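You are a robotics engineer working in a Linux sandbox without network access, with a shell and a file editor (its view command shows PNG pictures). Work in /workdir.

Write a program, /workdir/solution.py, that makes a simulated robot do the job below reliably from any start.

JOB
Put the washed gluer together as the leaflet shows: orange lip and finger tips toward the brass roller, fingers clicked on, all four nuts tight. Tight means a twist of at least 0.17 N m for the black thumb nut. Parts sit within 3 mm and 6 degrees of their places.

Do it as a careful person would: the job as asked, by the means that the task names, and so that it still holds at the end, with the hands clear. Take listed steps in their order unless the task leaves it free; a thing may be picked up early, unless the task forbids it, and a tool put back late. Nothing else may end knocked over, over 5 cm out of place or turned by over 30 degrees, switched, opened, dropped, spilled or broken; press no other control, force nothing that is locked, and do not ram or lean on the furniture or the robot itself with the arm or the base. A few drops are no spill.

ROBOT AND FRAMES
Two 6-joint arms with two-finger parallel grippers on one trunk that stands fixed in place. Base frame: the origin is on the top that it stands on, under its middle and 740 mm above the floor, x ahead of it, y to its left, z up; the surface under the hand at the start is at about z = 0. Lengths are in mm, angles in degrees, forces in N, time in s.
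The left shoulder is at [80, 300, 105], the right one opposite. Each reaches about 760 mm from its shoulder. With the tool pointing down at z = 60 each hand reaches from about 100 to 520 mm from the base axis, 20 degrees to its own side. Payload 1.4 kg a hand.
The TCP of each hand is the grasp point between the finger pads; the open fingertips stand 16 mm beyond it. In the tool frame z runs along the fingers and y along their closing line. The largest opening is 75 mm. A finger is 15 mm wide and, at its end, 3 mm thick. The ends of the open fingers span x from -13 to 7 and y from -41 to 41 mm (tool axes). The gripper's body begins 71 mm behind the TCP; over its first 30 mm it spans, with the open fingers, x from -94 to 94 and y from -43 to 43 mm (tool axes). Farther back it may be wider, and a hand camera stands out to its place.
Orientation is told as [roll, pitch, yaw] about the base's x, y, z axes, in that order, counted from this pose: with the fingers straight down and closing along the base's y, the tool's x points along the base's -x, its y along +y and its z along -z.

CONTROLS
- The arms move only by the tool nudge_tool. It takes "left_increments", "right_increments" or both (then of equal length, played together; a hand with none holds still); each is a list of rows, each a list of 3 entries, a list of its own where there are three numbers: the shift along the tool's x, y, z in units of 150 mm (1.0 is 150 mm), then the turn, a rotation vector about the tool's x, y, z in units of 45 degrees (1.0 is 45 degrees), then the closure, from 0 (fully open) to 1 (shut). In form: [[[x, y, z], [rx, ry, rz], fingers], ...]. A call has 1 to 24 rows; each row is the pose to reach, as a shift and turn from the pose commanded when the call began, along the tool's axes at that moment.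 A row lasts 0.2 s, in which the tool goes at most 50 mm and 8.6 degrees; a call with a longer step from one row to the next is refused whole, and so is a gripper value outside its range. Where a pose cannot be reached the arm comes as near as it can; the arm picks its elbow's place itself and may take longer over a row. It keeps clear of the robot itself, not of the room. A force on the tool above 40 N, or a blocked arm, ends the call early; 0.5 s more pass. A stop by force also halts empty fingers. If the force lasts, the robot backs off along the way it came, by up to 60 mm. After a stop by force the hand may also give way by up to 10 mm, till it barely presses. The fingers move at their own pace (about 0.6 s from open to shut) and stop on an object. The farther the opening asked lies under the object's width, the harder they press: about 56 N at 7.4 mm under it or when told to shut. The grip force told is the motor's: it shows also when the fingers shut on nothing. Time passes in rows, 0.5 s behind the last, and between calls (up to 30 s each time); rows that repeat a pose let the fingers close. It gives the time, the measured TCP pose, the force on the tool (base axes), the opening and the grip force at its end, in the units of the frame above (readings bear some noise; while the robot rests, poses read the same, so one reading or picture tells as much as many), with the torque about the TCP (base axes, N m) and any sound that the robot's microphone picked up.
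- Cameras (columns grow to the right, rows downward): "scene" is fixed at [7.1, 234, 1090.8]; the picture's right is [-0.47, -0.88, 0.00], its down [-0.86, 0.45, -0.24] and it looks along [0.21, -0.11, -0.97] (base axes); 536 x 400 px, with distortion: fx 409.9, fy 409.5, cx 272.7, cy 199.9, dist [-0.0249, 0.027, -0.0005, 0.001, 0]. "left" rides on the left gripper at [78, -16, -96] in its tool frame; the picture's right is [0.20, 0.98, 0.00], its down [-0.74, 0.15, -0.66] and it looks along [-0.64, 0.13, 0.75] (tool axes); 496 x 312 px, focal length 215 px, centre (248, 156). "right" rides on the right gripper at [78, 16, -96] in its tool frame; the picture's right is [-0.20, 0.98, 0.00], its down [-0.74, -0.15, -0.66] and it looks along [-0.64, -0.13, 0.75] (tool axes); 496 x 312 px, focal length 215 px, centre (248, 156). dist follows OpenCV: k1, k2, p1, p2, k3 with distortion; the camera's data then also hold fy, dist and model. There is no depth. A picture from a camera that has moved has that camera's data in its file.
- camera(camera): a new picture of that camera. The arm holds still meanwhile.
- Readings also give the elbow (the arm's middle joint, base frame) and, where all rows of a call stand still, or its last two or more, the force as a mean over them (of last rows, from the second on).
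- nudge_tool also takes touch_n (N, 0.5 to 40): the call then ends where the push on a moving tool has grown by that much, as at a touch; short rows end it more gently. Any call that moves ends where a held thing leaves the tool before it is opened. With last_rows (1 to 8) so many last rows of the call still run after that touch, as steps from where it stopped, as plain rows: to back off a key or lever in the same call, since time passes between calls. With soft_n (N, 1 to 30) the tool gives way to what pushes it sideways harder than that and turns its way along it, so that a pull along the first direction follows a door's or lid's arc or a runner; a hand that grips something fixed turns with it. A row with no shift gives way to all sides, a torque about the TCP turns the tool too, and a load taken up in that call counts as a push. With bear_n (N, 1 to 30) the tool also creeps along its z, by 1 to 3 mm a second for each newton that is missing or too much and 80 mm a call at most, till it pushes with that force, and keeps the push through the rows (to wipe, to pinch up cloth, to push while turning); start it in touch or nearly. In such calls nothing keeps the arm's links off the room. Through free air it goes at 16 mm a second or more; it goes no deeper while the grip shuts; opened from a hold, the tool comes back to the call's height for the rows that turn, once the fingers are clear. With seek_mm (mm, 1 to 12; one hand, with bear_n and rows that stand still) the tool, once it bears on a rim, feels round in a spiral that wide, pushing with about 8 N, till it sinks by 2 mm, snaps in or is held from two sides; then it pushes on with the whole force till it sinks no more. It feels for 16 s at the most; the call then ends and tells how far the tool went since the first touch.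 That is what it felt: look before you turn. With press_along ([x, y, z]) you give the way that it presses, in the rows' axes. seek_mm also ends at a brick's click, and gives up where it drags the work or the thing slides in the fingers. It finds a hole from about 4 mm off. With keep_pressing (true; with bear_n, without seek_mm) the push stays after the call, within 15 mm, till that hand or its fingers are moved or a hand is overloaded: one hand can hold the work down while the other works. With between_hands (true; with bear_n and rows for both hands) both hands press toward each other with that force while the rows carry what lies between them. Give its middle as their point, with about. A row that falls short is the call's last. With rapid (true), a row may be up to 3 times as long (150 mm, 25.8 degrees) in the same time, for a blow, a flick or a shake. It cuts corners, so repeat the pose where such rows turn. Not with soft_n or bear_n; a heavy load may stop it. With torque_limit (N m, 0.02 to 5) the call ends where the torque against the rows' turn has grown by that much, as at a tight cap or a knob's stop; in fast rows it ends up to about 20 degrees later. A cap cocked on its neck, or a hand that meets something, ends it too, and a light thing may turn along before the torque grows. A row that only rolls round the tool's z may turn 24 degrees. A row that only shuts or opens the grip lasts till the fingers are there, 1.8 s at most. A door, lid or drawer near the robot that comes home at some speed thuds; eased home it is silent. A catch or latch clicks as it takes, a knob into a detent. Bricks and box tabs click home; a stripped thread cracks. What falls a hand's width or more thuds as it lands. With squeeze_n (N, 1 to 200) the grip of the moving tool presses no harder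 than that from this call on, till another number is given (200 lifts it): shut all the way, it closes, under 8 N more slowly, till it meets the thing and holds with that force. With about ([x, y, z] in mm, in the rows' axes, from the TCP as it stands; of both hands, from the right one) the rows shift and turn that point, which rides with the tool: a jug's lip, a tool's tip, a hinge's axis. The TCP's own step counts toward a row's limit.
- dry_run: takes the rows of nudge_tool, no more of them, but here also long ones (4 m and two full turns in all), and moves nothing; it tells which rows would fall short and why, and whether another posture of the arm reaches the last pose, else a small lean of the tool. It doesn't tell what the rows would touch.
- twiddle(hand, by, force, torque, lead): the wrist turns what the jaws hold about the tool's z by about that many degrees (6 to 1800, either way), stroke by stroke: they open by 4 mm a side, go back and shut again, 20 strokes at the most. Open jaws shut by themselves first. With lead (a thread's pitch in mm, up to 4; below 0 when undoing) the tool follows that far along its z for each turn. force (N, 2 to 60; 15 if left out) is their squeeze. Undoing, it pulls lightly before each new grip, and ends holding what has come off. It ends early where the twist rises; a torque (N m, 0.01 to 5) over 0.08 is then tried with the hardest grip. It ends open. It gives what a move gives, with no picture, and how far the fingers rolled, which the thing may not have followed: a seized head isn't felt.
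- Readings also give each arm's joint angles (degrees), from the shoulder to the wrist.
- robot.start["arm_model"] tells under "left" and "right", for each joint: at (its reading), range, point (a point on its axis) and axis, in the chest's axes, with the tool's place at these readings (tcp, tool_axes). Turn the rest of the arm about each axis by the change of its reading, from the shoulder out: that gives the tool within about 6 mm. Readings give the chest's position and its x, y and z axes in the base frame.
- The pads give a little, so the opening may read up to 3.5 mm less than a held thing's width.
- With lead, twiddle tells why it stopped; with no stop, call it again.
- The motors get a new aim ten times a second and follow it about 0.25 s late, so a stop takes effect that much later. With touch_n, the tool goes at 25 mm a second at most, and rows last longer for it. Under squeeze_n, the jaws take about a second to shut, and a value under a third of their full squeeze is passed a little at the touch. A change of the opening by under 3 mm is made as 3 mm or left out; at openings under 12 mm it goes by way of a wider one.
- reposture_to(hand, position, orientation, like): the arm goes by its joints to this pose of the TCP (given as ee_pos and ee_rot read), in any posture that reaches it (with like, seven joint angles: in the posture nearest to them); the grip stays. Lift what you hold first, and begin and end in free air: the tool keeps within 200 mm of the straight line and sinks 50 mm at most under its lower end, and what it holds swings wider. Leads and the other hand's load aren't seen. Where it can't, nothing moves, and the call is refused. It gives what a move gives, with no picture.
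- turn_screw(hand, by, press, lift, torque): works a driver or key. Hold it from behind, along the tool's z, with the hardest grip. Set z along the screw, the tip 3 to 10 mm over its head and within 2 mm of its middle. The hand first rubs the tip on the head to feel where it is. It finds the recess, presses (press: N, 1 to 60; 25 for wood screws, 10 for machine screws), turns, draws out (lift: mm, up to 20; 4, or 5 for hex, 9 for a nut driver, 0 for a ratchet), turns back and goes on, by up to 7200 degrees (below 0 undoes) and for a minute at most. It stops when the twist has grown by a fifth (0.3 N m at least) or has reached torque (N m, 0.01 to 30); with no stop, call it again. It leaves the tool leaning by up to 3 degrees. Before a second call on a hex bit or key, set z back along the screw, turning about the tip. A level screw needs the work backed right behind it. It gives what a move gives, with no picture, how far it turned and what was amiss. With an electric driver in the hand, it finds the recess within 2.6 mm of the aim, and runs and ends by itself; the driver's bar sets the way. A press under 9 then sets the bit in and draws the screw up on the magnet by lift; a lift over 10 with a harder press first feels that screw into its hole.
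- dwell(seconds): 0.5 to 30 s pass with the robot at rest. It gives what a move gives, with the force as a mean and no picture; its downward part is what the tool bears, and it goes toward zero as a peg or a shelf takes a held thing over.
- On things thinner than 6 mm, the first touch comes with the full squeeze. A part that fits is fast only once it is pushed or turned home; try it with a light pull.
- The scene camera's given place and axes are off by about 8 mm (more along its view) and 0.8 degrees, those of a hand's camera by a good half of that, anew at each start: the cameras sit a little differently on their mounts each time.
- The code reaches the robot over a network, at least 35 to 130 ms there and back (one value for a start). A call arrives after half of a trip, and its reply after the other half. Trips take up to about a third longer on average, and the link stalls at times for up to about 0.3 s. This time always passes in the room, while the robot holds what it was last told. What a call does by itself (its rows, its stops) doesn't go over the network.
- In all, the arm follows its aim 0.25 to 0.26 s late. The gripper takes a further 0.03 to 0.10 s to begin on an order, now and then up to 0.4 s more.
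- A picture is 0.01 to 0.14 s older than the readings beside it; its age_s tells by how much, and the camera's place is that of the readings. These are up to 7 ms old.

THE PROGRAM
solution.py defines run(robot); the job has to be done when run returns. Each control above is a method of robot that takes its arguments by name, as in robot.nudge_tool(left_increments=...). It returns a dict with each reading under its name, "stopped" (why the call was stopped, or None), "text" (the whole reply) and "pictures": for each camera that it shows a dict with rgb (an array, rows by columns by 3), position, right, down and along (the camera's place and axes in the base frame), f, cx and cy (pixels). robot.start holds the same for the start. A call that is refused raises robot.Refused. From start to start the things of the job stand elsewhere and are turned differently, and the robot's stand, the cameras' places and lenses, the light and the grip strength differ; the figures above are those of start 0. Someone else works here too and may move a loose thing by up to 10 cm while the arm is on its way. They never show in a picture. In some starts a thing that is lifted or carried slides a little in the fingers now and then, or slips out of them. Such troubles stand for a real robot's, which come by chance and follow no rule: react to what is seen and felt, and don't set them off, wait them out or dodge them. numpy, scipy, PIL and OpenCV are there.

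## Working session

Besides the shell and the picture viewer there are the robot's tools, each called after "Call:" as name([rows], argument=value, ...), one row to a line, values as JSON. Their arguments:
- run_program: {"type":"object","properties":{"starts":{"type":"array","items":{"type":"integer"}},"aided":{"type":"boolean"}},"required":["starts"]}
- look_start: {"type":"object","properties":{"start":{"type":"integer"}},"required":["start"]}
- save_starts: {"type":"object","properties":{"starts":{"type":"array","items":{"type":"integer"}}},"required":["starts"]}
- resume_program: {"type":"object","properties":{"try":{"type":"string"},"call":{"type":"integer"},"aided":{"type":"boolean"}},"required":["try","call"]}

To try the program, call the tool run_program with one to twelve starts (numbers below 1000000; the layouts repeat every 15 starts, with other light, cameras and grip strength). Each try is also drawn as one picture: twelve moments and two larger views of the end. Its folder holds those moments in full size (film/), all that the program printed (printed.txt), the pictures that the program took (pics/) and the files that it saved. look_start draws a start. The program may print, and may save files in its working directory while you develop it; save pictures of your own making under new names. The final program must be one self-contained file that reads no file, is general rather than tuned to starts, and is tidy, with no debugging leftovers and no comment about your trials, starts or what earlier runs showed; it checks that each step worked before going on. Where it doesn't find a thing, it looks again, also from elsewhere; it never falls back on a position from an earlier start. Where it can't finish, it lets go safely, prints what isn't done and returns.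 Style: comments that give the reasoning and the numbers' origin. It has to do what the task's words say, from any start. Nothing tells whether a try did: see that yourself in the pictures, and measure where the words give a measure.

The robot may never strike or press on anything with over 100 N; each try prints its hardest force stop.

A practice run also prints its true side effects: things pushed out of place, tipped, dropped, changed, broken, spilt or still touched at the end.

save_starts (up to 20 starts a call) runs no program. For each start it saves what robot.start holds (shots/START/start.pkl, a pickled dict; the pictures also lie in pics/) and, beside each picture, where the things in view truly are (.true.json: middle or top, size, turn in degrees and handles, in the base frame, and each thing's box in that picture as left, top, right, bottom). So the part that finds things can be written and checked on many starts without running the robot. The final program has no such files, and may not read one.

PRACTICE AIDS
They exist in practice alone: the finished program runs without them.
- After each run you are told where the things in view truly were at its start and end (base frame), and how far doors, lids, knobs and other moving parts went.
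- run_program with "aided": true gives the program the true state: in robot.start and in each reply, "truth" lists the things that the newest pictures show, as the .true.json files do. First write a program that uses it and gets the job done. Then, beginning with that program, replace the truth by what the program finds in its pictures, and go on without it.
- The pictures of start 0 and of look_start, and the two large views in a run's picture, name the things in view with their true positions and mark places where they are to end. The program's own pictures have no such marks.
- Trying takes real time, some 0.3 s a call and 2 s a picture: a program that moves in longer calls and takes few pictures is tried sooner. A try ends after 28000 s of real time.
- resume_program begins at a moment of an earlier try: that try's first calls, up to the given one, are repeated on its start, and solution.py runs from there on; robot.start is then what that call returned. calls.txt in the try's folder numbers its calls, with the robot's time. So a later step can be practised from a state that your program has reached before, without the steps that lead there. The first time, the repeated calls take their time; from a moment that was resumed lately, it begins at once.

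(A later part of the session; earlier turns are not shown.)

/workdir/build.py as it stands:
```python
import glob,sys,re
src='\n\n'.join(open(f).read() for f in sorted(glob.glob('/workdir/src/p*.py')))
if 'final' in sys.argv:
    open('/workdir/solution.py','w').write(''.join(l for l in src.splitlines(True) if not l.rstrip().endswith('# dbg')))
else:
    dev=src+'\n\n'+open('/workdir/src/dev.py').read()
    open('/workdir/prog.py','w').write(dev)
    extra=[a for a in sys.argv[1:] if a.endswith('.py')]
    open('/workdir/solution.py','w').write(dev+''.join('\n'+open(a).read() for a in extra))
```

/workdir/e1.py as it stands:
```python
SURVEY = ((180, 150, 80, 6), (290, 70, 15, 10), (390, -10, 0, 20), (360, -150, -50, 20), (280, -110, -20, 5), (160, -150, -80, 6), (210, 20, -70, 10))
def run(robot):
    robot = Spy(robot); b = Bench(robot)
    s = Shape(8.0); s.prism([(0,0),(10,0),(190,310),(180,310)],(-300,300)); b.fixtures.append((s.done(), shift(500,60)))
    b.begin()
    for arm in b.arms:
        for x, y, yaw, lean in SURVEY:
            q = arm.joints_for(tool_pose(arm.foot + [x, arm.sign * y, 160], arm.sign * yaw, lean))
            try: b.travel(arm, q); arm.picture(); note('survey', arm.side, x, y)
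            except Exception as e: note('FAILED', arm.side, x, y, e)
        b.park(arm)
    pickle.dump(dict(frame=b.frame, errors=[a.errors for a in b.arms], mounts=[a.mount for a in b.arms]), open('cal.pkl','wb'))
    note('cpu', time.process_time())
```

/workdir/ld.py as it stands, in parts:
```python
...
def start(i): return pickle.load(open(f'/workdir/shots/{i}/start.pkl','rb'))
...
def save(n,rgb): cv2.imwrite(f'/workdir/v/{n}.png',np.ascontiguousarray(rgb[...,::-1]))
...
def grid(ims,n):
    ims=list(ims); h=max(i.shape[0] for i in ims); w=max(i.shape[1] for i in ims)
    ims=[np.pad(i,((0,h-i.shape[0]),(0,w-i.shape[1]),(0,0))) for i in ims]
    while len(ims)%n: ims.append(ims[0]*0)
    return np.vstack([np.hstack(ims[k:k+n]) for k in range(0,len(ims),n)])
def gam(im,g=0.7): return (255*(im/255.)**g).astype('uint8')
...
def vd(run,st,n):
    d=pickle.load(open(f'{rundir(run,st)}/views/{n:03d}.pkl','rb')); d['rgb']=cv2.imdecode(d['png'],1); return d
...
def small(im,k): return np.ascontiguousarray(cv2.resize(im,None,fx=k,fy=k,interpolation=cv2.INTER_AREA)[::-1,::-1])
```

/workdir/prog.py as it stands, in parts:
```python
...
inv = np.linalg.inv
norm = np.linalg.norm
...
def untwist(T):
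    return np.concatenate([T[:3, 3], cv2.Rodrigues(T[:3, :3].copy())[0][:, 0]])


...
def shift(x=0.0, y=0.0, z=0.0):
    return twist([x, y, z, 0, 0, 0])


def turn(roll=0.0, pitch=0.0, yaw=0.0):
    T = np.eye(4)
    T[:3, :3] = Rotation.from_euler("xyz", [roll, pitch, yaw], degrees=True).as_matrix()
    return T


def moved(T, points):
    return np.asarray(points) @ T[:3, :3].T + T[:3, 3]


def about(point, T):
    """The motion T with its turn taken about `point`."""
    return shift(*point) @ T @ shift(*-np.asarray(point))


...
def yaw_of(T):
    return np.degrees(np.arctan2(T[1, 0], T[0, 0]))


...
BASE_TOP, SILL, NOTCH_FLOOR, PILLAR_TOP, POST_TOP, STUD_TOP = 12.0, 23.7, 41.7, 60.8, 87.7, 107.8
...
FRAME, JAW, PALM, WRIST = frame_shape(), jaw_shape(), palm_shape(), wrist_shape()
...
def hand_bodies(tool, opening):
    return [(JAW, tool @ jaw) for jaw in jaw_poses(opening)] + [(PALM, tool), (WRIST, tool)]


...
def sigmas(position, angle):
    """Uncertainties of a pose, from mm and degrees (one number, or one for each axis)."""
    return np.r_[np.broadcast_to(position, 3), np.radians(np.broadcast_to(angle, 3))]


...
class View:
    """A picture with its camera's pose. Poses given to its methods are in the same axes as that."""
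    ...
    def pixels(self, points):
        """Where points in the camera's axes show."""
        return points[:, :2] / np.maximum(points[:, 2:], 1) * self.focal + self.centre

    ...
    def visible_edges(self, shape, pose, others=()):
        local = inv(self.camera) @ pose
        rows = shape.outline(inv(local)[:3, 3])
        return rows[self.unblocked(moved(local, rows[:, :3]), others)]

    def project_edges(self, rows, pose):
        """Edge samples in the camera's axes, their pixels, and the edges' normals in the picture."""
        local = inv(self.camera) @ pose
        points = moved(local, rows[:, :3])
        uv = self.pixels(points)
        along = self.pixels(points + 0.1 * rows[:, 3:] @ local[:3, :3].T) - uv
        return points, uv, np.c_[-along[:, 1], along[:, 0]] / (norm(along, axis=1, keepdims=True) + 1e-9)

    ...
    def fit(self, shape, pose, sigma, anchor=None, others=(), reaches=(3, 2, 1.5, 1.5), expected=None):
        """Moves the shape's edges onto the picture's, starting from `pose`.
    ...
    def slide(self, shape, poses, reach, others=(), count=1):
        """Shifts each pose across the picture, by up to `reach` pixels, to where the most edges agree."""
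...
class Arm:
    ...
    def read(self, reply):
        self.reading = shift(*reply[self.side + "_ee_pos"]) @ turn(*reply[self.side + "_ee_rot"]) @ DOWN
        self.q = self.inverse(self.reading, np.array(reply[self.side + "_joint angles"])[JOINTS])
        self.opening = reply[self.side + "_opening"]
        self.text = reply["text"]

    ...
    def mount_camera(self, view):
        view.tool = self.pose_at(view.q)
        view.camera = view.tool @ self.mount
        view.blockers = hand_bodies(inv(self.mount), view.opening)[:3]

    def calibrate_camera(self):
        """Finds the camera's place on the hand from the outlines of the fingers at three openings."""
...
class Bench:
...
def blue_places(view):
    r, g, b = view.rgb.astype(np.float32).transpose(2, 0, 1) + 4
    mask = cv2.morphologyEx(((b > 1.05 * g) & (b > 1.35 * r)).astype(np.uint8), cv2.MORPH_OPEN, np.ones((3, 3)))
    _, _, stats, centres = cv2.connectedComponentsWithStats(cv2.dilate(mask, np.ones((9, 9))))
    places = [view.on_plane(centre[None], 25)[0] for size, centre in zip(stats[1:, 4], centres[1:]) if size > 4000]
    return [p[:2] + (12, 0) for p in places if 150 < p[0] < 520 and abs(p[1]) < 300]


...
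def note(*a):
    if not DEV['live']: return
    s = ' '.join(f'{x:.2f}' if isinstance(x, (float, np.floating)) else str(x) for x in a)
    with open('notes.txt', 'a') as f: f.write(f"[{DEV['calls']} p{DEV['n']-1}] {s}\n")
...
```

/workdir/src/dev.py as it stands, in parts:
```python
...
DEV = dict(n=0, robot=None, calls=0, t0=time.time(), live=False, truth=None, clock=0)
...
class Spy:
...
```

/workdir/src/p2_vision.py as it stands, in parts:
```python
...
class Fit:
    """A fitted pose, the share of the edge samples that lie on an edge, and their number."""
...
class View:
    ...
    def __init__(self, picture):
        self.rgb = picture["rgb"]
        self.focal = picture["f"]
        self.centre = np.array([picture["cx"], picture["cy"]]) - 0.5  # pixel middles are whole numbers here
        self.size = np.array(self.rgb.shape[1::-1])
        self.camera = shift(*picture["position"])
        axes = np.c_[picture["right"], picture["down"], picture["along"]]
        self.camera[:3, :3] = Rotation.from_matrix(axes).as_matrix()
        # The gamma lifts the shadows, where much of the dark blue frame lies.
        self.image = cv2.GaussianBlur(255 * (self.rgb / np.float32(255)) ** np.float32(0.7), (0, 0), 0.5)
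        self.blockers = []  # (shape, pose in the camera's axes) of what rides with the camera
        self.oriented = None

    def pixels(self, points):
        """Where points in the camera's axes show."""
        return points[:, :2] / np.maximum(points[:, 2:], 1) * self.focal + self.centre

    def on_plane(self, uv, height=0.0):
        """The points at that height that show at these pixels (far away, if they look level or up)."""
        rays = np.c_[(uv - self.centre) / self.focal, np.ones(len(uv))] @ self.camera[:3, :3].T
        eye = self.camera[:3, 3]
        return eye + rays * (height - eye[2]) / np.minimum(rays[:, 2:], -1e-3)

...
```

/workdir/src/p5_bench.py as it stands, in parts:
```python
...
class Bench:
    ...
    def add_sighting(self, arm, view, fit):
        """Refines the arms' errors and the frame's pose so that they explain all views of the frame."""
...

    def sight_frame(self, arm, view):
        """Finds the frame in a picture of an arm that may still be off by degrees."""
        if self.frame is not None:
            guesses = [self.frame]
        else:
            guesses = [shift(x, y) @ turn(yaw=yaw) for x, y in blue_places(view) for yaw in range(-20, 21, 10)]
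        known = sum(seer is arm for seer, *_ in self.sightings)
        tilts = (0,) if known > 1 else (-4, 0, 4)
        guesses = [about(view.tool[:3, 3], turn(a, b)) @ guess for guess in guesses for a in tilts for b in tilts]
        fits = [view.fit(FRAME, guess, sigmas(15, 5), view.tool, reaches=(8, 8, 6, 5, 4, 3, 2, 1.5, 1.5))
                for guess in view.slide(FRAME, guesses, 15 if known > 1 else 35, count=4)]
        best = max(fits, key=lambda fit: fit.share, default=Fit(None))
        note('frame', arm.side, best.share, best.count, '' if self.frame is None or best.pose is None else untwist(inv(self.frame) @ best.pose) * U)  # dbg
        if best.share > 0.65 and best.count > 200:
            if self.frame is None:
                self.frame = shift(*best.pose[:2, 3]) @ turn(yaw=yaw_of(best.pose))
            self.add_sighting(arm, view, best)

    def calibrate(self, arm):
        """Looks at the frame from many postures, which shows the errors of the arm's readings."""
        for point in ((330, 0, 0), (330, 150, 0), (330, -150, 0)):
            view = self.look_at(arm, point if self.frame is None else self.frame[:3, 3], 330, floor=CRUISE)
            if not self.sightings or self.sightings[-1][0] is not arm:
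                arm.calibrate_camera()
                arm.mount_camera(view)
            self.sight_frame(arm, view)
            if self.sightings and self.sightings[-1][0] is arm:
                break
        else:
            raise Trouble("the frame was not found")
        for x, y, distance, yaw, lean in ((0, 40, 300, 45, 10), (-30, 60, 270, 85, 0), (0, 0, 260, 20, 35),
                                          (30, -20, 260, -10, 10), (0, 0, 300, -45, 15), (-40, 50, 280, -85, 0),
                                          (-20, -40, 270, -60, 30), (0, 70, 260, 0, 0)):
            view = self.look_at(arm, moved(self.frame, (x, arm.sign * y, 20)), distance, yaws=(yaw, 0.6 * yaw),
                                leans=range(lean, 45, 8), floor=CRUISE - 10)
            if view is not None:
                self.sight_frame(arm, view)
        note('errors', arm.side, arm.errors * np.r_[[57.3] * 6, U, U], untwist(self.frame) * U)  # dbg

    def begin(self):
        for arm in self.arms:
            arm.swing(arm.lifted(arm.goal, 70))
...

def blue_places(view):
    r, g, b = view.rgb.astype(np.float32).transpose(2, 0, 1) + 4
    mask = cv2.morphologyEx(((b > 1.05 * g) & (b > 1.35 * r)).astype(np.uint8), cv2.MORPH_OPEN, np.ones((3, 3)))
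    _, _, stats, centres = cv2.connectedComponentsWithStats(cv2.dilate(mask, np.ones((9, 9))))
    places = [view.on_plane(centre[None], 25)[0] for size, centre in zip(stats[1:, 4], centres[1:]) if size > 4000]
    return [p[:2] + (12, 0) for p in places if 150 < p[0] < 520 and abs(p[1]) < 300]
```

Call:
run_program(starts=[15,16,17,18,20,21,22,23], aided=true)

```text
start 15: the program crashed; ended at 27 s after 31 calls; force stops 0; side effects: none; picture: runs/011_start15/film.png
truly, at the start (base frame, mm): bronze bearing middle [223.0, 408.0, 15.0], turned -103.0 degrees; nylon bearing middle [336.0, -325.0, 16.0], turned -104.0 degrees; red cheek cap middle [367.0, 482.0, 5.0], turned -88.0 degrees; bronze bearing middle [199.0, 487.0, 15.0], turned -83.0 degrees; nylon bearing middle [526.0, -299.0, 16.0], turned -58.0 degrees; red cheek cap middle [270.0, -393.0, 5.0], turned -69.0 degrees; steel glue pan middle [192.0, 301.0, 12.0], turned -95.0 degrees; brass glue roller middle [324.0, 315.0, 25.0], turned -90.0 degrees; black rubber roller middle [396.0, 315.0, 25.0], turned -90.0 degrees; orange wiper bar middle [311.0, -193.0, 8.0], turned -90.0 degrees; peg bar middle [363.0, -190.0, 11.0], turned -90.0 degrees; steel feed plate middle [227.0, -197.0, 17.0], turned -98.0 degrees; black thumb nut middle [143.0, 44.0, 7.0], turned -118.0 degrees; black thumb nut middle [211.0, 172.0, 7.0], turned -89.0 degrees; black thumb nut middle [189.0, 125.0, 7.0], turned -77.0 degrees; black thumb nut middle [180.0, -55.0, 7.0], turned -85.0 degrees
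truly, at the end (base frame, mm): bronze bearing middle [223.0, 408.0, 15.0], turned -103.0 degrees; nylon bearing middle [336.0, -325.0, 16.0], turned -104.0 degrees; red cheek cap middle [367.0, 482.0, 5.0], turned -88.0 degrees; bronze bearing middle [199.0, 487.0, 15.0], turned -83.0 degrees; nylon bearing middle [526.0, -299.0, 16.0], turned -58.0 degrees; red cheek cap middle [270.0, -393.0, 5.0], turned -69.0 degrees; steel glue pan middle [192.0, 301.0, 12.0], turned -95.0 degrees; brass glue roller middle [324.0, 315.0, 25.0], turned -90.0 degrees; black rubber roller middle [396.0, 315.0, 25.0], turned -90.0 degrees; orange wiper bar middle [311.0, -193.0, 8.0], turned -90.0 degrees; peg bar middle [363.0, -190.0, 11.0], turned -90.0 degrees; steel feed plate middle [227.0, -197.0, 17.0], turned -98.0 degrees; black thumb nut middle [143.0, 44.0, 7.0], turned -118.0 degrees; black thumb nut middle [180.0, -55.0, 7.0], turned -85.0 degrees; brass stripper finger middle [439.0, -103.0, 7.0], turned 0.0 degrees; brass stripper finger middle [424.0, -174.0, 7.0], turned -12.0 degrees
Traceback (most recent call last):
  File "solution.py", line 985, in run
    b.begin()
    ~~~~~~~^^
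  File "solution.py", line 940, in begin
    self.calibrate(arm)
    ~~~~~~~~~~~~~~^^^^^
  File "solution.py", line 925, in calibrate
    raise Trouble("the frame was not found")
<run_path>.Trouble: the frame was not found

start 16: the program crashed; ended at 29 s after 31 calls; force stops 0; side effects: none; picture: runs/011_start16/film.png
truly, at the start (base frame, mm): bronze bearing middle [200.0, 411.0, 15.0], turned -117.0 degrees; nylon bearing middle [318.0, -342.0, 16.0], turned -95.0 degrees; red cheek cap middle [347.0, 453.0, 5.0], turned -110.0 degrees; bronze bearing middle [139.0, 417.0, 15.0], turned -73.0 degrees; nylon bearing middle [523.0, -315.0, 16.0], turned -73.0 degrees; red cheek cap middle [232.0, -384.0, 5.0], turned -106.0 degrees; steel glue pan middle [188.0, 280.0, 12.0], turned -78.0 degrees; brass glue roller middle [324.0, 315.0, 25.0], turned -90.0 degrees; black rubber roller middle [396.0, 315.0, 25.0], turned -90.0 degrees; orange wiper bar middle [310.0, -196.0, 8.0], turned -93.0 degrees; peg bar middle [368.0, -177.0, 11.0], turned -89.0 degrees; steel feed plate middle [222.0, -171.0, 17.0], turned -88.0 degrees; black thumb nut middle [164.0, 76.0, 7.0], turned -91.0 degrees; black thumb nut middle [208.0, 72.0, 7.0], turned -100.0 degrees; black thumb nut middle [172.0, 15.0, 7.0], turned -82.0 degrees; black thumb nut middle [223.0, -13.0, 7.0], turned -84.0 degrees
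truly, at the end (base frame, mm): bronze bearing middle [200.0, 411.0, 15.0], turned -117.0 degrees; nylon bearing middle [318.0, -342.0, 16.0], turned -95.0 degrees; red cheek cap middle [347.0, 453.0, 5.0], turned -110.0 degrees; bronze bearing middle [139.0, 417.0, 15.0], turned -73.0 degrees; nylon bearing middle [523.0, -315.0, 16.0], turned -73.0 degrees; red cheek cap middle [232.0, -384.0, 5.0], turned -106.0 degrees; steel glue pan middle [188.0, 280.0, 12.0], turned -78.0 degrees; brass glue roller middle [324.0, 315.0, 25.0], turned -90.0 degrees; black rubber roller middle [396.0, 315.0, 25.0], turned -90.0 degrees; orange wiper bar middle [310.0, -196.0, 8.0], turned -93.0 degrees; peg bar middle [368.0, -177.0, 11.0], turned -89.0 degrees; steel feed plate middle [222.0, -171.0, 17.0], turned -88.0 degrees; black thumb nut middle [164.0, 76.0, 7.0], turned -91.0 degrees; black thumb nut middle [208.0, 72.0, 7.0], turned -100.0 degrees; black thumb nut middle [172.0, 15.0, 7.0], turned -82.0 degrees; brass stripper finger middle [426.0, -97.0, 7.0], turned -14.0 degrees
Traceback (most recent call last):
  File "solution.py", line 985, in run
    b.begin()
    ~~~~~~~^^
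  File "solution.py", line 940, in begin
    self.calibrate(arm)
    ~~~~~~~~~~~~~~^^^^^
  File "solution.py", line 925, in calibrate
    raise Trouble("the frame was not found")
<run_path>.Trouble: the frame was not found

start 17: the program ran to its end; ended at 114 s after 108 calls; force stops 0; side effects: none; picture: runs/011_start17/film.png
truly, at the start (base frame, mm): bronze bearing middle [150.0, 425.0, 15.0], turned -115.0 degrees; nylon bearing middle [207.0, -353.0, 16.0], turned -62.0 degrees; bronze bearing middle [344.0, 494.0, 15.0], turned -79.0 degrees; nylon bearing middle [385.0, -317.0, 16.0], turned -52.0 degrees; red cheek cap middle [312.0, -396.0, 5.0], turned -91.0 degrees; steel glue pan middle [239.0, 284.0, 12.0], turned -95.0 degrees; brass glue roller middle [324.0, 315.0, 25.0], turned -90.0 degrees; black rubber roller middle [396.0, 315.0, 25.0], turned -90.0 degrees; orange wiper bar middle [315.0, -179.0, 8.0], turned -91.0 degrees; peg bar middle [372.0, -180.0, 11.0], turned -94.0 degrees; steel feed plate middle [222.0, -163.0, 17.0], turned -96.0 degrees; black thumb nut middle [146.0, 26.0, 7.0], turned -83.0 degrees; black thumb nut middle [222.0, 115.0, 7.0], turned -98.0 degrees; black thumb nut middle [194.0, 42.0, 7.0], turned -95.0 degrees; black thumb nut middle [167.0, -49.0, 7.0], turned -99.0 degrees; brass stripper finger middle [418.0, -109.0, 7.0], turned -9.0 degrees
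truly, at the end (base frame, mm): bronze bearing middle [150.0, 425.0, 15.0], turned -115.0 degrees; nylon bearing middle [207.0, -353.0, 16.0], turned -62.0 degrees; red cheek cap middle [234.0, 459.0, 5.0], turned -62.0 degrees; nylon bearing middle [385.0, -317.0, 16.0], turned -52.0 degrees; red cheek cap middle [312.0, -396.0, 5.0], turned -91.0 degrees; steel glue pan middle [239.0, 284.0, 12.0], turned -95.0 degrees; brass glue roller middle [324.0, 315.0, 25.0], turned -90.0 degrees; black rubber roller middle [396.0, 315.0, 25.0], turned -90.0 degrees; orange wiper bar middle [315.0, -179.0, 8.0], turned -91.0 degrees; peg bar middle [372.0, -180.0, 11.0], turned -94.0 degrees; steel feed plate middle [222.0, -163.0, 17.0], turned -96.0 degrees; black thumb nut middle [146.0, 26.0, 7.0], turned -83.0 degrees; black thumb nut middle [222.0, 115.0, 7.0], turned -98.0 degrees; black thumb nut middle [194.0, 42.0, 7.0], turned -95.0 degrees; black thumb nut middle [167.0, -49.0, 7.0], turned -99.0 degrees; brass stripper finger middle [418.0, -109.0, 7.0], turned -9.0 degrees

start 18: the program crashed; ended at 29 s after 31 calls; force stops 0; side effects: none; picture: runs/011_start18/film.png
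truly, at the start (base frame, mm): bronze bearing middle [162.0, 420.0, 15.0], turned -96.0 degrees; nylon bearing middle [225.0, -349.0, 16.0], turned -105.0 degrees; red cheek cap middle [363.0, 474.0, 5.0], turned -59.0 degrees; bronze bearing middle [223.0, 413.0, 15.0], turned -100.0 degrees; nylon bearing middle [484.0, -332.0, 16.0], turned -108.0 degrees; red cheek cap middle [225.0, -297.0, 5.0], turned -112.0 degrees; steel glue pan middle [214.0, 293.0, 12.0], turned -64.0 degrees; brass glue roller middle [324.0, 315.0, 25.0], turned -90.0 degrees; black rubber roller middle [396.0, 315.0, 25.0], turned -90.0 degrees; orange wiper bar middle [302.0, -186.0, 8.0], turned -89.0 degrees; peg bar middle [350.0, -175.0, 11.0], turned -88.0 degrees; steel feed plate middle [233.0, -170.0, 17.0], turned -93.0 degrees; black thumb nut middle [165.0, 55.0, 7.0], turned -77.0 degrees; black thumb nut middle [193.0, 138.0, 7.0], turned -116.0 degrees; black thumb nut middle [169.0, 10.0, 7.0], turned -85.0 degrees; black thumb nut middle [219.0, -48.0, 7.0], turned -110.0 degrees
truly, at the end (base frame, mm): bronze bearing middle [162.0, 420.0, 15.0], turned -96.0 degrees; nylon bearing middle [225.0, -349.0, 16.0], turned -105.0 degrees; red cheek cap middle [363.0, 474.0, 5.0], turned -59.0 degrees; bronze bearing middle [223.0, 413.0, 15.0], turned -100.0 degrees; nylon bearing middle [484.0, -332.0, 16.0], turned -108.0 degrees; red cheek cap middle [225.0, -297.0, 5.0], turned -112.0 degrees; steel glue pan middle [214.0, 293.0, 12.0], turned -64.0 degrees; brass glue roller middle [324.0, 315.0, 25.0], turned -90.0 degrees; black rubber roller middle [396.0, 315.0, 25.0], turned -90.0 degrees; orange wiper bar middle [302.0, -186.0, 8.0], turned -89.0 degrees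; peg bar middle [350.0, -175.0, 11.0], turned -88.0 degrees; steel feed plate middle [233.0, -170.0, 17.0], turned -93.0 degrees; black thumb nut middle [165.0, 55.0, 7.0], turned -77.0 degrees; black thumb nut middle [169.0, 10.0, 7.0], turned -85.0 degrees; black thumb nut middle [219.0, -48.0, 7.0], turned -110.0 degrees; brass stripper finger middle [394.0, -118.0, 7.0], turned 8.0 degrees
Traceback (most recent call last):
  File "solution.py", line 985, in run
    b.begin()
    ~~~~~~~^^
  File "solution.py", line 940, in begin
    self.calibrate(arm)
    ~~~~~~~~~~~~~~^^^^^
  File "solution.py", line 925, in calibrate
    raise Trouble("the frame was not found")
<run_path>.Trouble: the frame was not found

start 20: the program crashed; ended at 27 s after 31 calls; force stops 0; side effects: none; picture: runs/011_start20/film.png
truly, at the start (base frame, mm): nylon bearing middle [250.0, -260.0, 16.0], turned -93.0 degrees; red cheek cap middle [412.0, 468.0, 5.0], turned -87.0 degrees; bronze bearing middle [238.0, 463.0, 15.0], turned -93.0 degrees; nylon bearing middle [343.0, -364.0, 16.0], turned -80.0 degrees; red cheek cap middle [223.0, -363.0, 5.0], turned -98.0 degrees; steel glue pan middle [169.0, 277.0, 12.0], turned -89.0 degrees; brass glue roller middle [324.0, 315.0, 25.0], turned -90.0 degrees; black rubber roller middle [396.0, 315.0, 25.0], turned -90.0 degrees; orange wiper bar middle [317.0, -196.0, 8.0], turned -88.0 degrees; peg bar middle [474.0, -126.0, 11.0], turned -86.0 degrees; steel feed plate middle [163.0, -164.0, 7.0], turned -81.0 degrees; black thumb nut middle [210.0, 157.0, 7.0], turned -108.0 degrees; black thumb nut middle [193.0, 94.0, 7.0], turned -121.0 degrees; black thumb nut middle [166.0, 10.0, 7.0], turned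 -84.0 degrees; black thumb nut middle [188.0, -40.0, 7.0], turned -78.0 degrees; brass stripper finger middle [422.0, -103.0, 7.0], turned 20.0 degrees
truly, at the end (base frame, mm): bronze bearing middle [257.0, 306.0, 15.0], turned -76.0 degrees; nylon bearing middle [250.0, -260.0, 16.0], turned -93.0 degrees; red cheek cap middle [412.0, 468.0, 5.0], turned -87.0 degrees; bronze bearing middle [238.0, 463.0, 15.0], turned -93.0 degrees; nylon bearing middle [343.0, -364.0, 16.0], turned -80.0 degrees; red cheek cap middle [223.0, -363.0, 5.0], turned -98.0 degrees; steel glue pan middle [169.0, 277.0, 12.0], turned -89.0 degrees; brass glue roller middle [324.0, 315.0, 25.0], turned -90.0 degrees; black rubber roller middle [396.0, 315.0, 25.0], turned -90.0 degrees; orange wiper bar middle [317.0, -196.0, 8.0], turned -88.0 degrees; peg bar middle [474.0, -126.0, 11.0], turned -86.0 degrees; steel feed plate middle [163.0, -164.0, 7.0], turned -81.0 degrees; black thumb nut middle [166.0, 10.0, 7.0], turned -84.0 degrees; black thumb nut middle [188.0, -40.0, 7.0], turned -78.0 degrees; brass stripper finger middle [422.0, -103.0, 7.0], turned 20.0 degrees; brass stripper finger middle [368.0, -194.0, 7.0], turned 20.0 degrees
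Traceback (most recent call last):
  File "solution.py", line 985, in run
    b.begin()
    ~~~~~~~^^
  File "solution.py", line 940, in begin
    self.calibrate(arm)
    ~~~~~~~~~~~~~~^^^^^
  File "solution.py", line 925, in calibrate
    raise Trouble("the frame was not found")
<run_path>.Trouble: the frame was not found

start 21: the program crashed; ended at 28 s after 31 calls; force stops 0; side effects: none; picture: runs/011_start21/film.png
truly, at the start (base frame, mm): nylon bearing middle [235.0, -351.0, 16.0], turned -98.0 degrees; red cheek cap middle [428.0, 461.0, 5.0], turned -113.0 degrees; bronze bearing middle [128.0, 450.0, 15.0], turned -110.0 degrees; nylon bearing middle [478.0, -227.0, 16.0], turned -64.0 degrees; red cheek cap middle [337.0, -398.0, 5.0], turned -76.0 degrees; steel glue pan middle [178.0, 269.0, 12.0], turned -94.0 degrees; brass glue roller middle [324.0, 315.0, 25.0], turned -90.0 degrees; black rubber roller middle [396.0, 315.0, 25.0], turned -90.0 degrees; orange wiper bar middle [277.0, -195.0, 8.0], turned -95.0 degrees; peg bar middle [352.0, -207.0, 11.0], turned -84.0 degrees; steel feed plate middle [98.0, -108.0, 7.0], turned -93.0 degrees; black thumb nut middle [258.0, 235.0, 7.0], turned -98.0 degrees; black thumb nut middle [167.0, 3.0, 7.0], turned -84.0 degrees; black thumb nut middle [222.0, 107.0, 7.0], turned -93.0 degrees; black thumb nut middle [146.0, 58.0, 7.0], turned -80.0 degrees; brass stripper finger middle [475.0, -103.0, 7.0], turned -14.0 degrees
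truly, at the end (base frame, mm): bronze bearing middle [227.0, 400.0, 15.0], turned -100.0 degrees; nylon bearing middle [235.0, -351.0, 16.0], turned -98.0 degrees; red cheek cap middle [428.0, 461.0, 5.0], turned -113.0 degrees; bronze bearing middle [128.0, 450.0, 15.0], turned -110.0 degrees; nylon bearing middle [478.0, -227.0, 16.0], turned -64.0 degrees; red cheek cap middle [337.0, -398.0, 5.0], turned -76.0 degrees; steel glue pan middle [178.0, 269.0, 12.0], turned -94.0 degrees; brass glue roller middle [324.0, 315.0, 25.0], turned -90.0 degrees; black rubber roller middle [396.0, 315.0, 25.0], turned -90.0 degrees; orange wiper bar middle [277.0, -195.0, 8.0], turned -95.0 degrees; peg bar middle [352.0, -207.0, 11.0], turned -84.0 degrees; steel feed plate middle [98.0, -108.0, 7.0], turned -93.0 degrees; black thumb nut middle [167.0, 3.0, 7.0], turned -84.0 degrees; black thumb nut middle [222.0, 107.0, 7.0], turned -93.0 degrees; black thumb nut middle [146.0, 58.0, 7.0], turned -80.0 degrees; brass stripper finger middle [475.0, -103.0, 7.0], turned -14.0 degrees
Traceback (most recent call last):
  File "solution.py", line 985, in run
    b.begin()
    ~~~~~~~^^
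  File "solution.py", line 940, in begin
    self.calibrate(arm)
    ~~~~~~~~~~~~~~^^^^^
  File "solution.py", line 925, in calibrate
    raise Trouble("the frame was not found")
<run_path>.Trouble: the frame was not found

start 22: the program crashed; ended at 29 s after 31 calls; force stops 0; side effects: none; picture: runs/011_start22/film.png
truly, at the start (base frame, mm): nylon bearing middle [237.0, -306.0, 16.0], turned -100.0 degrees; red cheek cap middle [394.0, 479.0, 5.0], turned -65.0 degrees; bronze bearing middle [276.0, 508.0, 15.0], turned -115.0 degrees; nylon bearing middle [429.0, -314.0, 16.0], turned -125.0 degrees; red cheek cap middle [370.0, -378.0, 5.0], turned -79.0 degrees; steel glue pan middle [202.0, 272.0, 12.0], turned -81.0 degrees; brass glue roller middle [324.0, 315.0, 25.0], turned -90.0 degrees; black rubber roller middle [396.0, 315.0, 25.0], turned -90.0 degrees; orange wiper bar middle [276.0, -173.0, 8.0], turned -91.0 degrees; peg bar middle [338.0, -185.0, 11.0], turned -99.0 degrees; steel feed plate middle [155.0, -182.0, 7.0], turned -79.0 degrees; black thumb nut middle [216.0, 164.0, 7.0], turned -84.0 degrees; black thumb nut middle [177.0, 90.0, 7.0], turned -103.0 degrees; black thumb nut middle [221.0, 79.0, 7.0], turned -87.0 degrees; black thumb nut middle [159.0, -22.0, 7.0], turned -78.0 degrees; brass stripper finger middle [415.0, -112.0, 7.0], turned 9.0 degrees
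truly, at the end (base frame, mm): bronze bearing middle [248.0, 417.0, 15.0], turned -82.0 degrees; nylon bearing middle [237.0, -306.0, 16.0], turned -100.0 degrees; red cheek cap middle [394.0, 479.0, 5.0], turned -65.0 degrees; bronze bearing middle [276.0, 508.0, 15.0], turned -115.0 degrees; nylon bearing middle [429.0, -314.0, 16.0], turned -125.0 degrees; red cheek cap middle [370.0, -378.0, 5.0], turned -79.0 degrees; steel glue pan middle [202.0, 272.0, 12.0], turned -81.0 degrees; brass glue roller middle [324.0, 315.0, 25.0], turned -90.0 degrees; black rubber roller middle [396.0, 315.0, 25.0], turned -90.0 degrees; orange wiper bar middle [276.0, -173.0, 8.0], turned -91.0 degrees; peg bar middle [338.0, -185.0, 11.0], turned -99.0 degrees; steel feed plate middle [155.0, -182.0, 7.0], turned -79.0 degrees; black thumb nut middle [177.0, 90.0, 7.0], turned -103.0 degrees; black thumb nut middle [159.0, -22.0, 7.0], turned -78.0 degrees; brass stripper finger middle [415.0, -112.0, 7.0], turned 9.0 degrees; brass stripper finger middle [489.0, -184.0, 7.0], turned -10.0 degrees
Traceback (most recent call last):
  File "solution.py", line 985, in run
    b.begin()
    ~~~~~~~^^
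  File "solution.py", line 940, in begin
    self.calibrate(arm)
    ~~~~~~~~~~~~~~^^^^^
  File "solution.py", line 925, in calibrate
    raise Trouble("the frame was not found")
<run_path>.Trouble: the frame was not found

start 23: the program crashed; ended at 29 s after 31 calls; force stops 0; side effects: none; picture: runs/011_start23/film.png
truly, at the start (base frame, mm): bronze bearing middle [184.0, 416.0, 15.0], turned -67.0 degrees; nylon bearing middle [279.0, -364.0, 16.0], turned -104.0 degrees; red cheek cap middle [304.0, 494.0, 5.0], turned -105.0 degrees; bronze bearing middle [261.0, 399.0, 15.0], turned -73.0 degrees; nylon bearing middle [425.0, -308.0, 16.0], turned -92.0 degrees; red cheek cap middle [161.0, -344.0, 5.0], turned -122.0 degrees; steel glue pan middle [203.0, 287.0, 12.0], turned -87.0 degrees; brass glue roller middle [324.0, 315.0, 25.0], turned -90.0 degrees; black rubber roller middle [396.0, 315.0, 25.0], turned -90.0 degrees; orange wiper bar middle [295.0, -178.0, 8.0], turned -100.0 degrees; peg bar middle [366.0, -205.0, 11.0], turned -97.0 degrees; steel feed plate middle [158.0, -146.0, 7.0], turned -81.0 degrees; black thumb nut middle [208.0, 167.0, 7.0], turned -63.0 degrees; black thumb nut middle [195.0, 87.0, 7.0], turned -122.0 degrees; black thumb nut middle [219.0, 38.0, 7.0], turned -89.0 degrees; black thumb nut middle [146.0, 61.0, 7.0], turned -84.0 degrees
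truly, at the end (base frame, mm): bronze bearing middle [184.0, 416.0, 15.0], turned -67.0 degrees; nylon bearing middle [279.0, -364.0, 16.0], turned -104.0 degrees; red cheek cap middle [304.0, 494.0, 5.0], turned -105.0 degrees; bronze bearing middle [261.0, 399.0, 15.0], turned -73.0 degrees; nylon bearing middle [425.0, -308.0, 16.0], turned -92.0 degrees; red cheek cap middle [161.0, -344.0, 5.0], turned -122.0 degrees; steel glue pan middle [203.0, 287.0, 12.0], turned -87.0 degrees; brass glue roller middle [324.0, 315.0, 25.0], turned -90.0 degrees; black rubber roller middle [396.0, 315.0, 25.0], turned -90.0 degrees; orange wiper bar middle [295.0, -178.0, 8.0], turned -100.0 degrees; peg bar middle [366.0, -205.0, 11.0], turned -97.0 degrees; steel feed plate middle [158.0, -146.0, 7.0], turned -81.0 degrees; brass stripper finger middle [439.0, -110.0, 7.0], turned 20.0 degrees; brass stripper finger middle [435.0, -173.0, 7.0], turned -1.0 degrees; brass stripper finger middle [511.0, -272.0, 7.0], turned -31.0 degrees; gluer frame middle [343.0, 60.0, 56.0], turned -90.0 degrees
Traceback (most recent call last):
  File "solution.py", line 985, in run
    b.begin()
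    ~~~~~~~^^
  File "solution.py", line 940, in begin
    self.calibrate(arm)
    ~~~~~~~~~~~~~~^^^^^
  File "solution.py", line 925, in calibrate
    raise Trouble("the frame was not found")
<run_path>.Trouble: the frame was not found
```

```bash
cd /workdir && for s in 15 16 23; do cat runs/011_start$s/notes.txt; done; python3 -c "
from ld import *
save('a',grid([small(vd(11,s,0)['rgb'],.62) for s in (15,16,17,18,20,21,22,23)],4))"
```

```text
[13 p3] mount left 0.91 [-2.36  2.67 10.63  0.75 -0.35  0.41]
[13 p3] frame left 0.50 1285 
[22 p7] mount left 0.95 [-0.08 -0.07 -0.07 -0.04  0.03  0.02]
[22 p7] frame left 0.49 1119 
[31 p11] mount left 0.91 [ 0.15  0.17 -0.02  0.08 -0.06  0.01]
[31 p11] frame left 0.48 654 
[13 p3] mount left 0.87 [-3.22  0.76 -3.8   0.    0.77 -0.23]
[13 p3] frame left 0.46 1261 
[22 p7] mount left 0.90 [ 0.03 -0.03 -0.3  -0.07 -0.03  0.  ]
[22 p7] frame left 0.49 1015 
[31 p11] mount left 0.89 [ 0.22  0.07  0.13  0.05 -0.09  0.04]
[31 p11] frame left 0.45 626 
[13 p3] mount left 0.91 [ 0.68  3.56 -2.58 -0.03  0.28  0.17]
[13 p3] frame left 0.61 1337 
[22 p7] mount left 0.91 [ 0.07  0.03 -0.11  0.01 -0.03  0.02]
[22 p7] frame left 0.51 982 
[31 p11] mount left 0.94 [ 0.    0.02  0.23  0.02 -0.01  0.  ]
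[31 p11] frame left 0.48 691 
```

View /workdir/v/a.png

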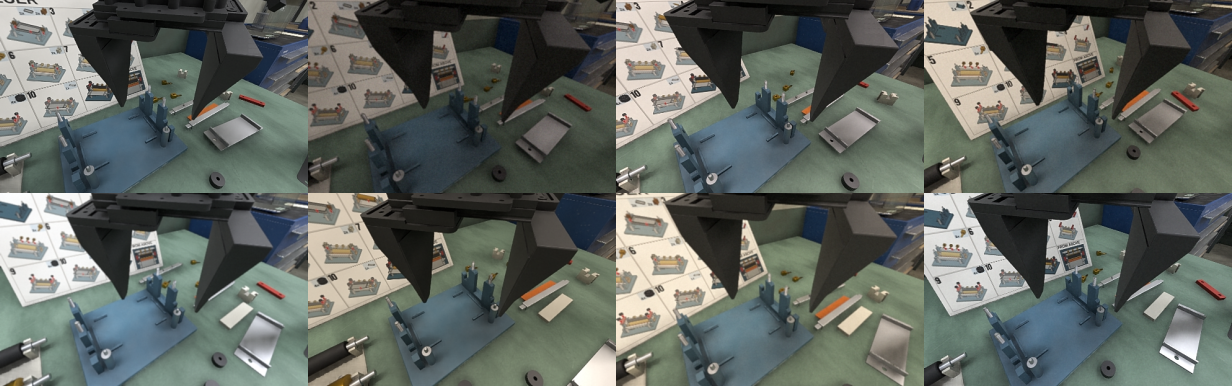

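```bash
cd /workdir && cat > dv.py <<'EOF'
from prog import *
import ld, time, pickle
from ld import save, grid, vd, nviews, small
def bench(st):
    class R: start=ld.start(st%15)
    return Bench(R)
def load(run,st,n,b=None,cal=None):
    d=vd(run,st,n); v=View(dict(d['pic'],rgb=d['rgb'])); v.q,v.opening,v.tool=d['q'],d['opening'],d['tool']; v.side=d['side']; v.truth=d['truth']; v.d=d
    v.camera=v.tool@d['mount']; v.blockers=hand_bodies(inv(d['mount']),v.opening)[:3]
    if b is not None:
        v.arm=b.arms[d['side']=='right']; v.arm.mount_camera(v)
    return v
def draw(v,items,k=2,others=(),crop=None,gamma=.7):
    im=cv2.resize(ld.gam(v.rgb,gamma),None,fx=k,fy=k,interpolation=cv2.INTER_CUBIC); cols=[(255,255,0),(255,0,255),(0,255,255),(255,0,0),(255,255,255)]; pts=[]
    for i,(s,p) in enumerate(items):
        rows=v.visible_edges(s,p,[o for o in others if o[1] is not p])
        uv=(v.project_edges(rows,p)[1]+.5)*k if len(rows) else []
        for x,y in uv: im[int(y),int(x)]=cols[i%5]; pts.append((x,y))
    if crop is not None:
        c=(v.pixels(moved(inv(v.camera),np.array([crop[0]],float)))[0]*k).astype(int); w,h=crop[1]*k//2,crop[2]*k//2
        im=np.pad(im,((2000,2000),(2000,2000),(0,0)))[2000+c[1]-h:2000+c[1]+h,2000+c[0]-w:2000+c[0]+w]
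    return np.ascontiguousarray(im[::-1,::-1])
EOF
python3 build.py && cat > t7.py <<'EOF'
from dv import *
for st in (15,16,17,18,20,21,22,23):
    v=load(11,st,0); m=vd(11,st,4)['mount']; v.camera=v.tool@m; v.blockers=hand_bodies(inv(m),75)[:3]
    print(st,blue_places(v))
    g=[about(v.tool[:3,3],turn(a,b))@shift(355,58) for a in(-4,0,4) for b in(-4,0,4)]
    t=time.time(); f=max((v.fit(FRAME,p,sigmas(15,5),v.tool,reaches=(8,8,6,5,4,3,2,1.5,1.5)) for p in v.slide(FRAME,g,25,count=4)),key=lambda f:f.share); print(round(f.share,2),untwist(f.pose)*U,round(time.time()-t,1))
EOF
python3 t7.py
```

```text
15 [array([341.1 ,  92.73])]
0.91 [358.36  77.79  -1.17   2.84   1.46  -1.94] 0.3
16 [array([349.2 ,  84.51])]
0.79 [353.36  66.61  -1.97   1.19   1.66  -2.26] 0.3
17 [array([350.22,  84.51])]
0.79 [350.2   66.92  -0.18   0.16   2.27   1.23] 0.3
18 []
0.89 [350.83  48.34   3.24  -2.88   0.47   0.43] 0.3
20 [array([342.39,  70.89])]
0.84 [362.1   51.01   5.21  -0.49  -1.88  -0.95] 0.3
21 []
0.91 [359.17  23.37  15.55  -5.68  -3.72  -0.5 ] 0.3
22 []
0.84 [349.55  58.05  -1.25  -1.11   1.84  -0.98] 0.3
23 [array([336.59,  62.58])]
0.72 [352.39  47.27   8.01  -3.09   0.37   3.09] 0.3
```

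```bash
cd /workdir && python3 - <<'EOF'
p='/workdir/src/p2_vision.py'; s=open(p).read()
s=s.replace('''        self.oriented = None

''','''        self.oriented = None
        # Light and colour cast vary, so colours are told as log ratios to the table's green.
        logs = np.log(cv2.GaussianBlur(self.rgb.astype(np.float32), (0, 0), 0.8) + 3)
        colour = np.dstack([logs[..., 0] - logs[..., 1], logs[..., 2] - logs[..., 1], logs[..., 1]])
        green = colour[(colour[..., 0] < -0.06) & (colour[..., 1] < -0.04) & (colour[..., 2] > 3.8)]
        self.colour = colour - (np.median(green, axis=0) if len(green) else 0)  # redder, bluer, brighter

''',1)
open(p,'w').write(s)
p='/workdir/src/p5_bench.py'; s=open(p).read()
a=s.index('    def sight_frame'); b=s.index('    def calibrate(self')
s=s[:a]+'''    def sight_frame(self, arm, view):
        """Finds the frame in a picture of an arm that may still be off by degrees."""
        tilts = (0,) if sum(seer is arm for seer, *_ in self.sightings) > 1 else (-4, 0, 4)
        for guess in frame_guesses(view) if self.frame is None else [self.frame]:
            poses = [about(view.tool[:3, 3], turn(a, b)) @ guess @ turn(yaw=yaw)
                     for a in tilts for b in tilts for yaw in tilts]
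            fits = [view.fit(FRAME, pose, sigmas(15, 5), view.tool, reaches=(8, 8, 6, 6, 5, 4, 3, 2, 1.5, 1.5))
                    for pose in view.slide(FRAME, poses, 20, count=4)]
            best = max(fits, key=lambda fit: fit.share, default=Fit(None))
            note('frame', arm.side, best.share, best.count, '' if self.frame is None or best.pose is None else untwist(inv(self.frame) @ best.pose) * U)  # dbg
            if best.share > 0.7 and best.count > 200:  # a wrong place gives up to 0.6
                if self.frame is None:
                    self.frame = shift(*best.pose[:2, 3]) @ turn(yaw=yaw_of(best.pose))
                self.add_sighting(arm, view, best)
                return True
        return False

'''+s[b:]
s=s.replace('''            if not self.sightings or self.sightings[-1][0] is not arm:
                arm.calibrate_camera()
                arm.mount_camera(view)
            self.sight_frame(arm, view)
            if self.sightings and self.sightings[-1][0] is arm:
                break
''','''            if view is not None:
                arm.calibrate_camera()
                arm.mount_camera(view)
                if self.sight_frame(arm, view):
                    break
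''')
a=s.index('def blue_places')
s=s[:a]+'''def frame_guesses(view):
    """Poses round the largest blue patch on the table, the likeliest first."""
    redder, bluer, _ = view.colour.transpose(2, 0, 1)
    mask = cv2.morphologyEx(((bluer > 0.22) & (redder < 0.05)).astype(np.uint8), cv2.MORPH_OPEN, np.ones((5, 5)))
    points = view.on_plane(np.argwhere(mask)[:, ::-1], BASE_TOP)
    points = points[norm(points, axis=1) < 560]
    if len(points) < 2000:
        return []
    x, y, _ = np.median(points, axis=0)
    offsets = [(dx, dy, yaw) for dx in range(-60, 61, 20) for dy in range(-60, 61, 20) for yaw in range(-30, 31, 10)]
    offsets.sort(key=lambda o: np.hypot(o[0], o[1]) + 3 * abs(o[2]))
    return [shift(x + dx, y + dy) @ turn(yaw=yaw) for dx, dy, yaw in offsets[:60]]
'''
open(p,'w').write(s)
EOF
python3 build.py && cat > t7.py <<'EOF'
from dv import *
for st in (15,16,17,18,20,21,22,23):
  for n in (0,4):
    b=bench(st); b.arms[0].mount=vd(11,st,4)['mount']; v=load(11,st,n,b); t=time.time()
    g=frame_guesses(v); ok=b.sight_frame(v.arm,v); print(st,g[0][:2,3] if g else None,ok,untwist(b.frame)*U if ok else '',round(time.time()-t,1))
EOF
python3 t7.py
```

```text
15 [333.36  94.57] True [369.83  57.5    0.     0.     0.    -1.96] 2.9
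15 [305.34  94.23] True [364.68  58.32   0.     0.     0.    -1.37] 7.2
16 [331.57  82.76] True [364.75  57.33   0.     0.     0.    -2.28] 2.6
16 [302.48  83.56] True [359.56  56.6    0.     0.     0.    -1.78] 4.9
17 [329.65  80.15] True [360.75  65.95   0.     0.     0.     1.65] 2.7
17 [326.68  61.26] True [356.78  64.98   0.     0.     0.     1.89] 1.7
18 [329.59  67.14] True [352.38  65.13   0.     0.     0.     0.43] 1.1
18 [321.13  65.31] True [355.16  64.18   0.     0.     0.     0.81] 1.8
20 [337.65  75.75] True [350.99  54.68   0.     0.     0.    -0.97] 3.2
20 [322.43  73.13] True [351.76  55.16   0.     0.     0.    -0.71] 1.6
21 [336.72  42.92] True [335.77  58.43   0.     0.     0.    -0.54] 0.4
21 [331.82  48.69] True [340.81  57.57   0.     0.     0.    -0.08] 0.4
22 [326.41  73.34] True [360.91  62.88   0.     0.     0.    -0.96] 3.0
22 [309.37  74.07] True [357.91  62.8    0.     0.     0.    -0.59] 3.1
23 [327.85  64.9 ] True [346.29  74.75   0.     0.     0.     3.76] 0.5
23 [329.75  70.6 ] True [356.36  67.17   0.     0.     0.     3.81] 0.5
```

```bash
cd /workdir && sed -i 's/    x, y, _ = np.median(points, axis=0)/    x, y, _ = np.percentile(points, (5, 95), axis=0).mean(0)/' src/p5_bench.py && python3 build.py && python3 t7.py | awk '{print $1,$2,$3,$4,$NF}' | tr '\n' ';' && cat >> src/dev.py <<'EOF'
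def guarded(f):
    def run(robot):
        import traceback
        try: f(Spy(robot))
        except Exception: note('CRASH', traceback.format_exc()); print('CRASH', traceback.format_exc().splitlines()[-1])
        note('cpu', time.process_time(), 'real', time.time() - DEV['t0'], 'clock', DEV['clock'])
    return run
EOF
sed -i 's/^def run(robot):/@guarded\ndef run(robot):/; s/robot = Spy(robot); //' e1.py && python3 build.py e1.py
```

```text
15 [343.45 76.45] True 1.1;15 [322.81 81.34] True 1.7;16 [338.8 66.75] True 1.1;16 [322.41 68.04] True 1.6;17 [337.59 64.99] True 0.4;17 [340.74 66.22] True 1.5;18 [339.46 45.32] True 0.4;18 [341.89 42.99] True 0.5;20 [351.38 50.05] True 0.4;20 [344.47 56.53] True 0.4;21 [354.44 14.96] True 1.5;21 [366.31 20.41] True 0.4;22 [335.02 56.67] True 0.4;22 [328.34 55.66] True 0.4;23 [342.3 41.08] True 0.8;23 [355.23 45.27] True 0.3;
```

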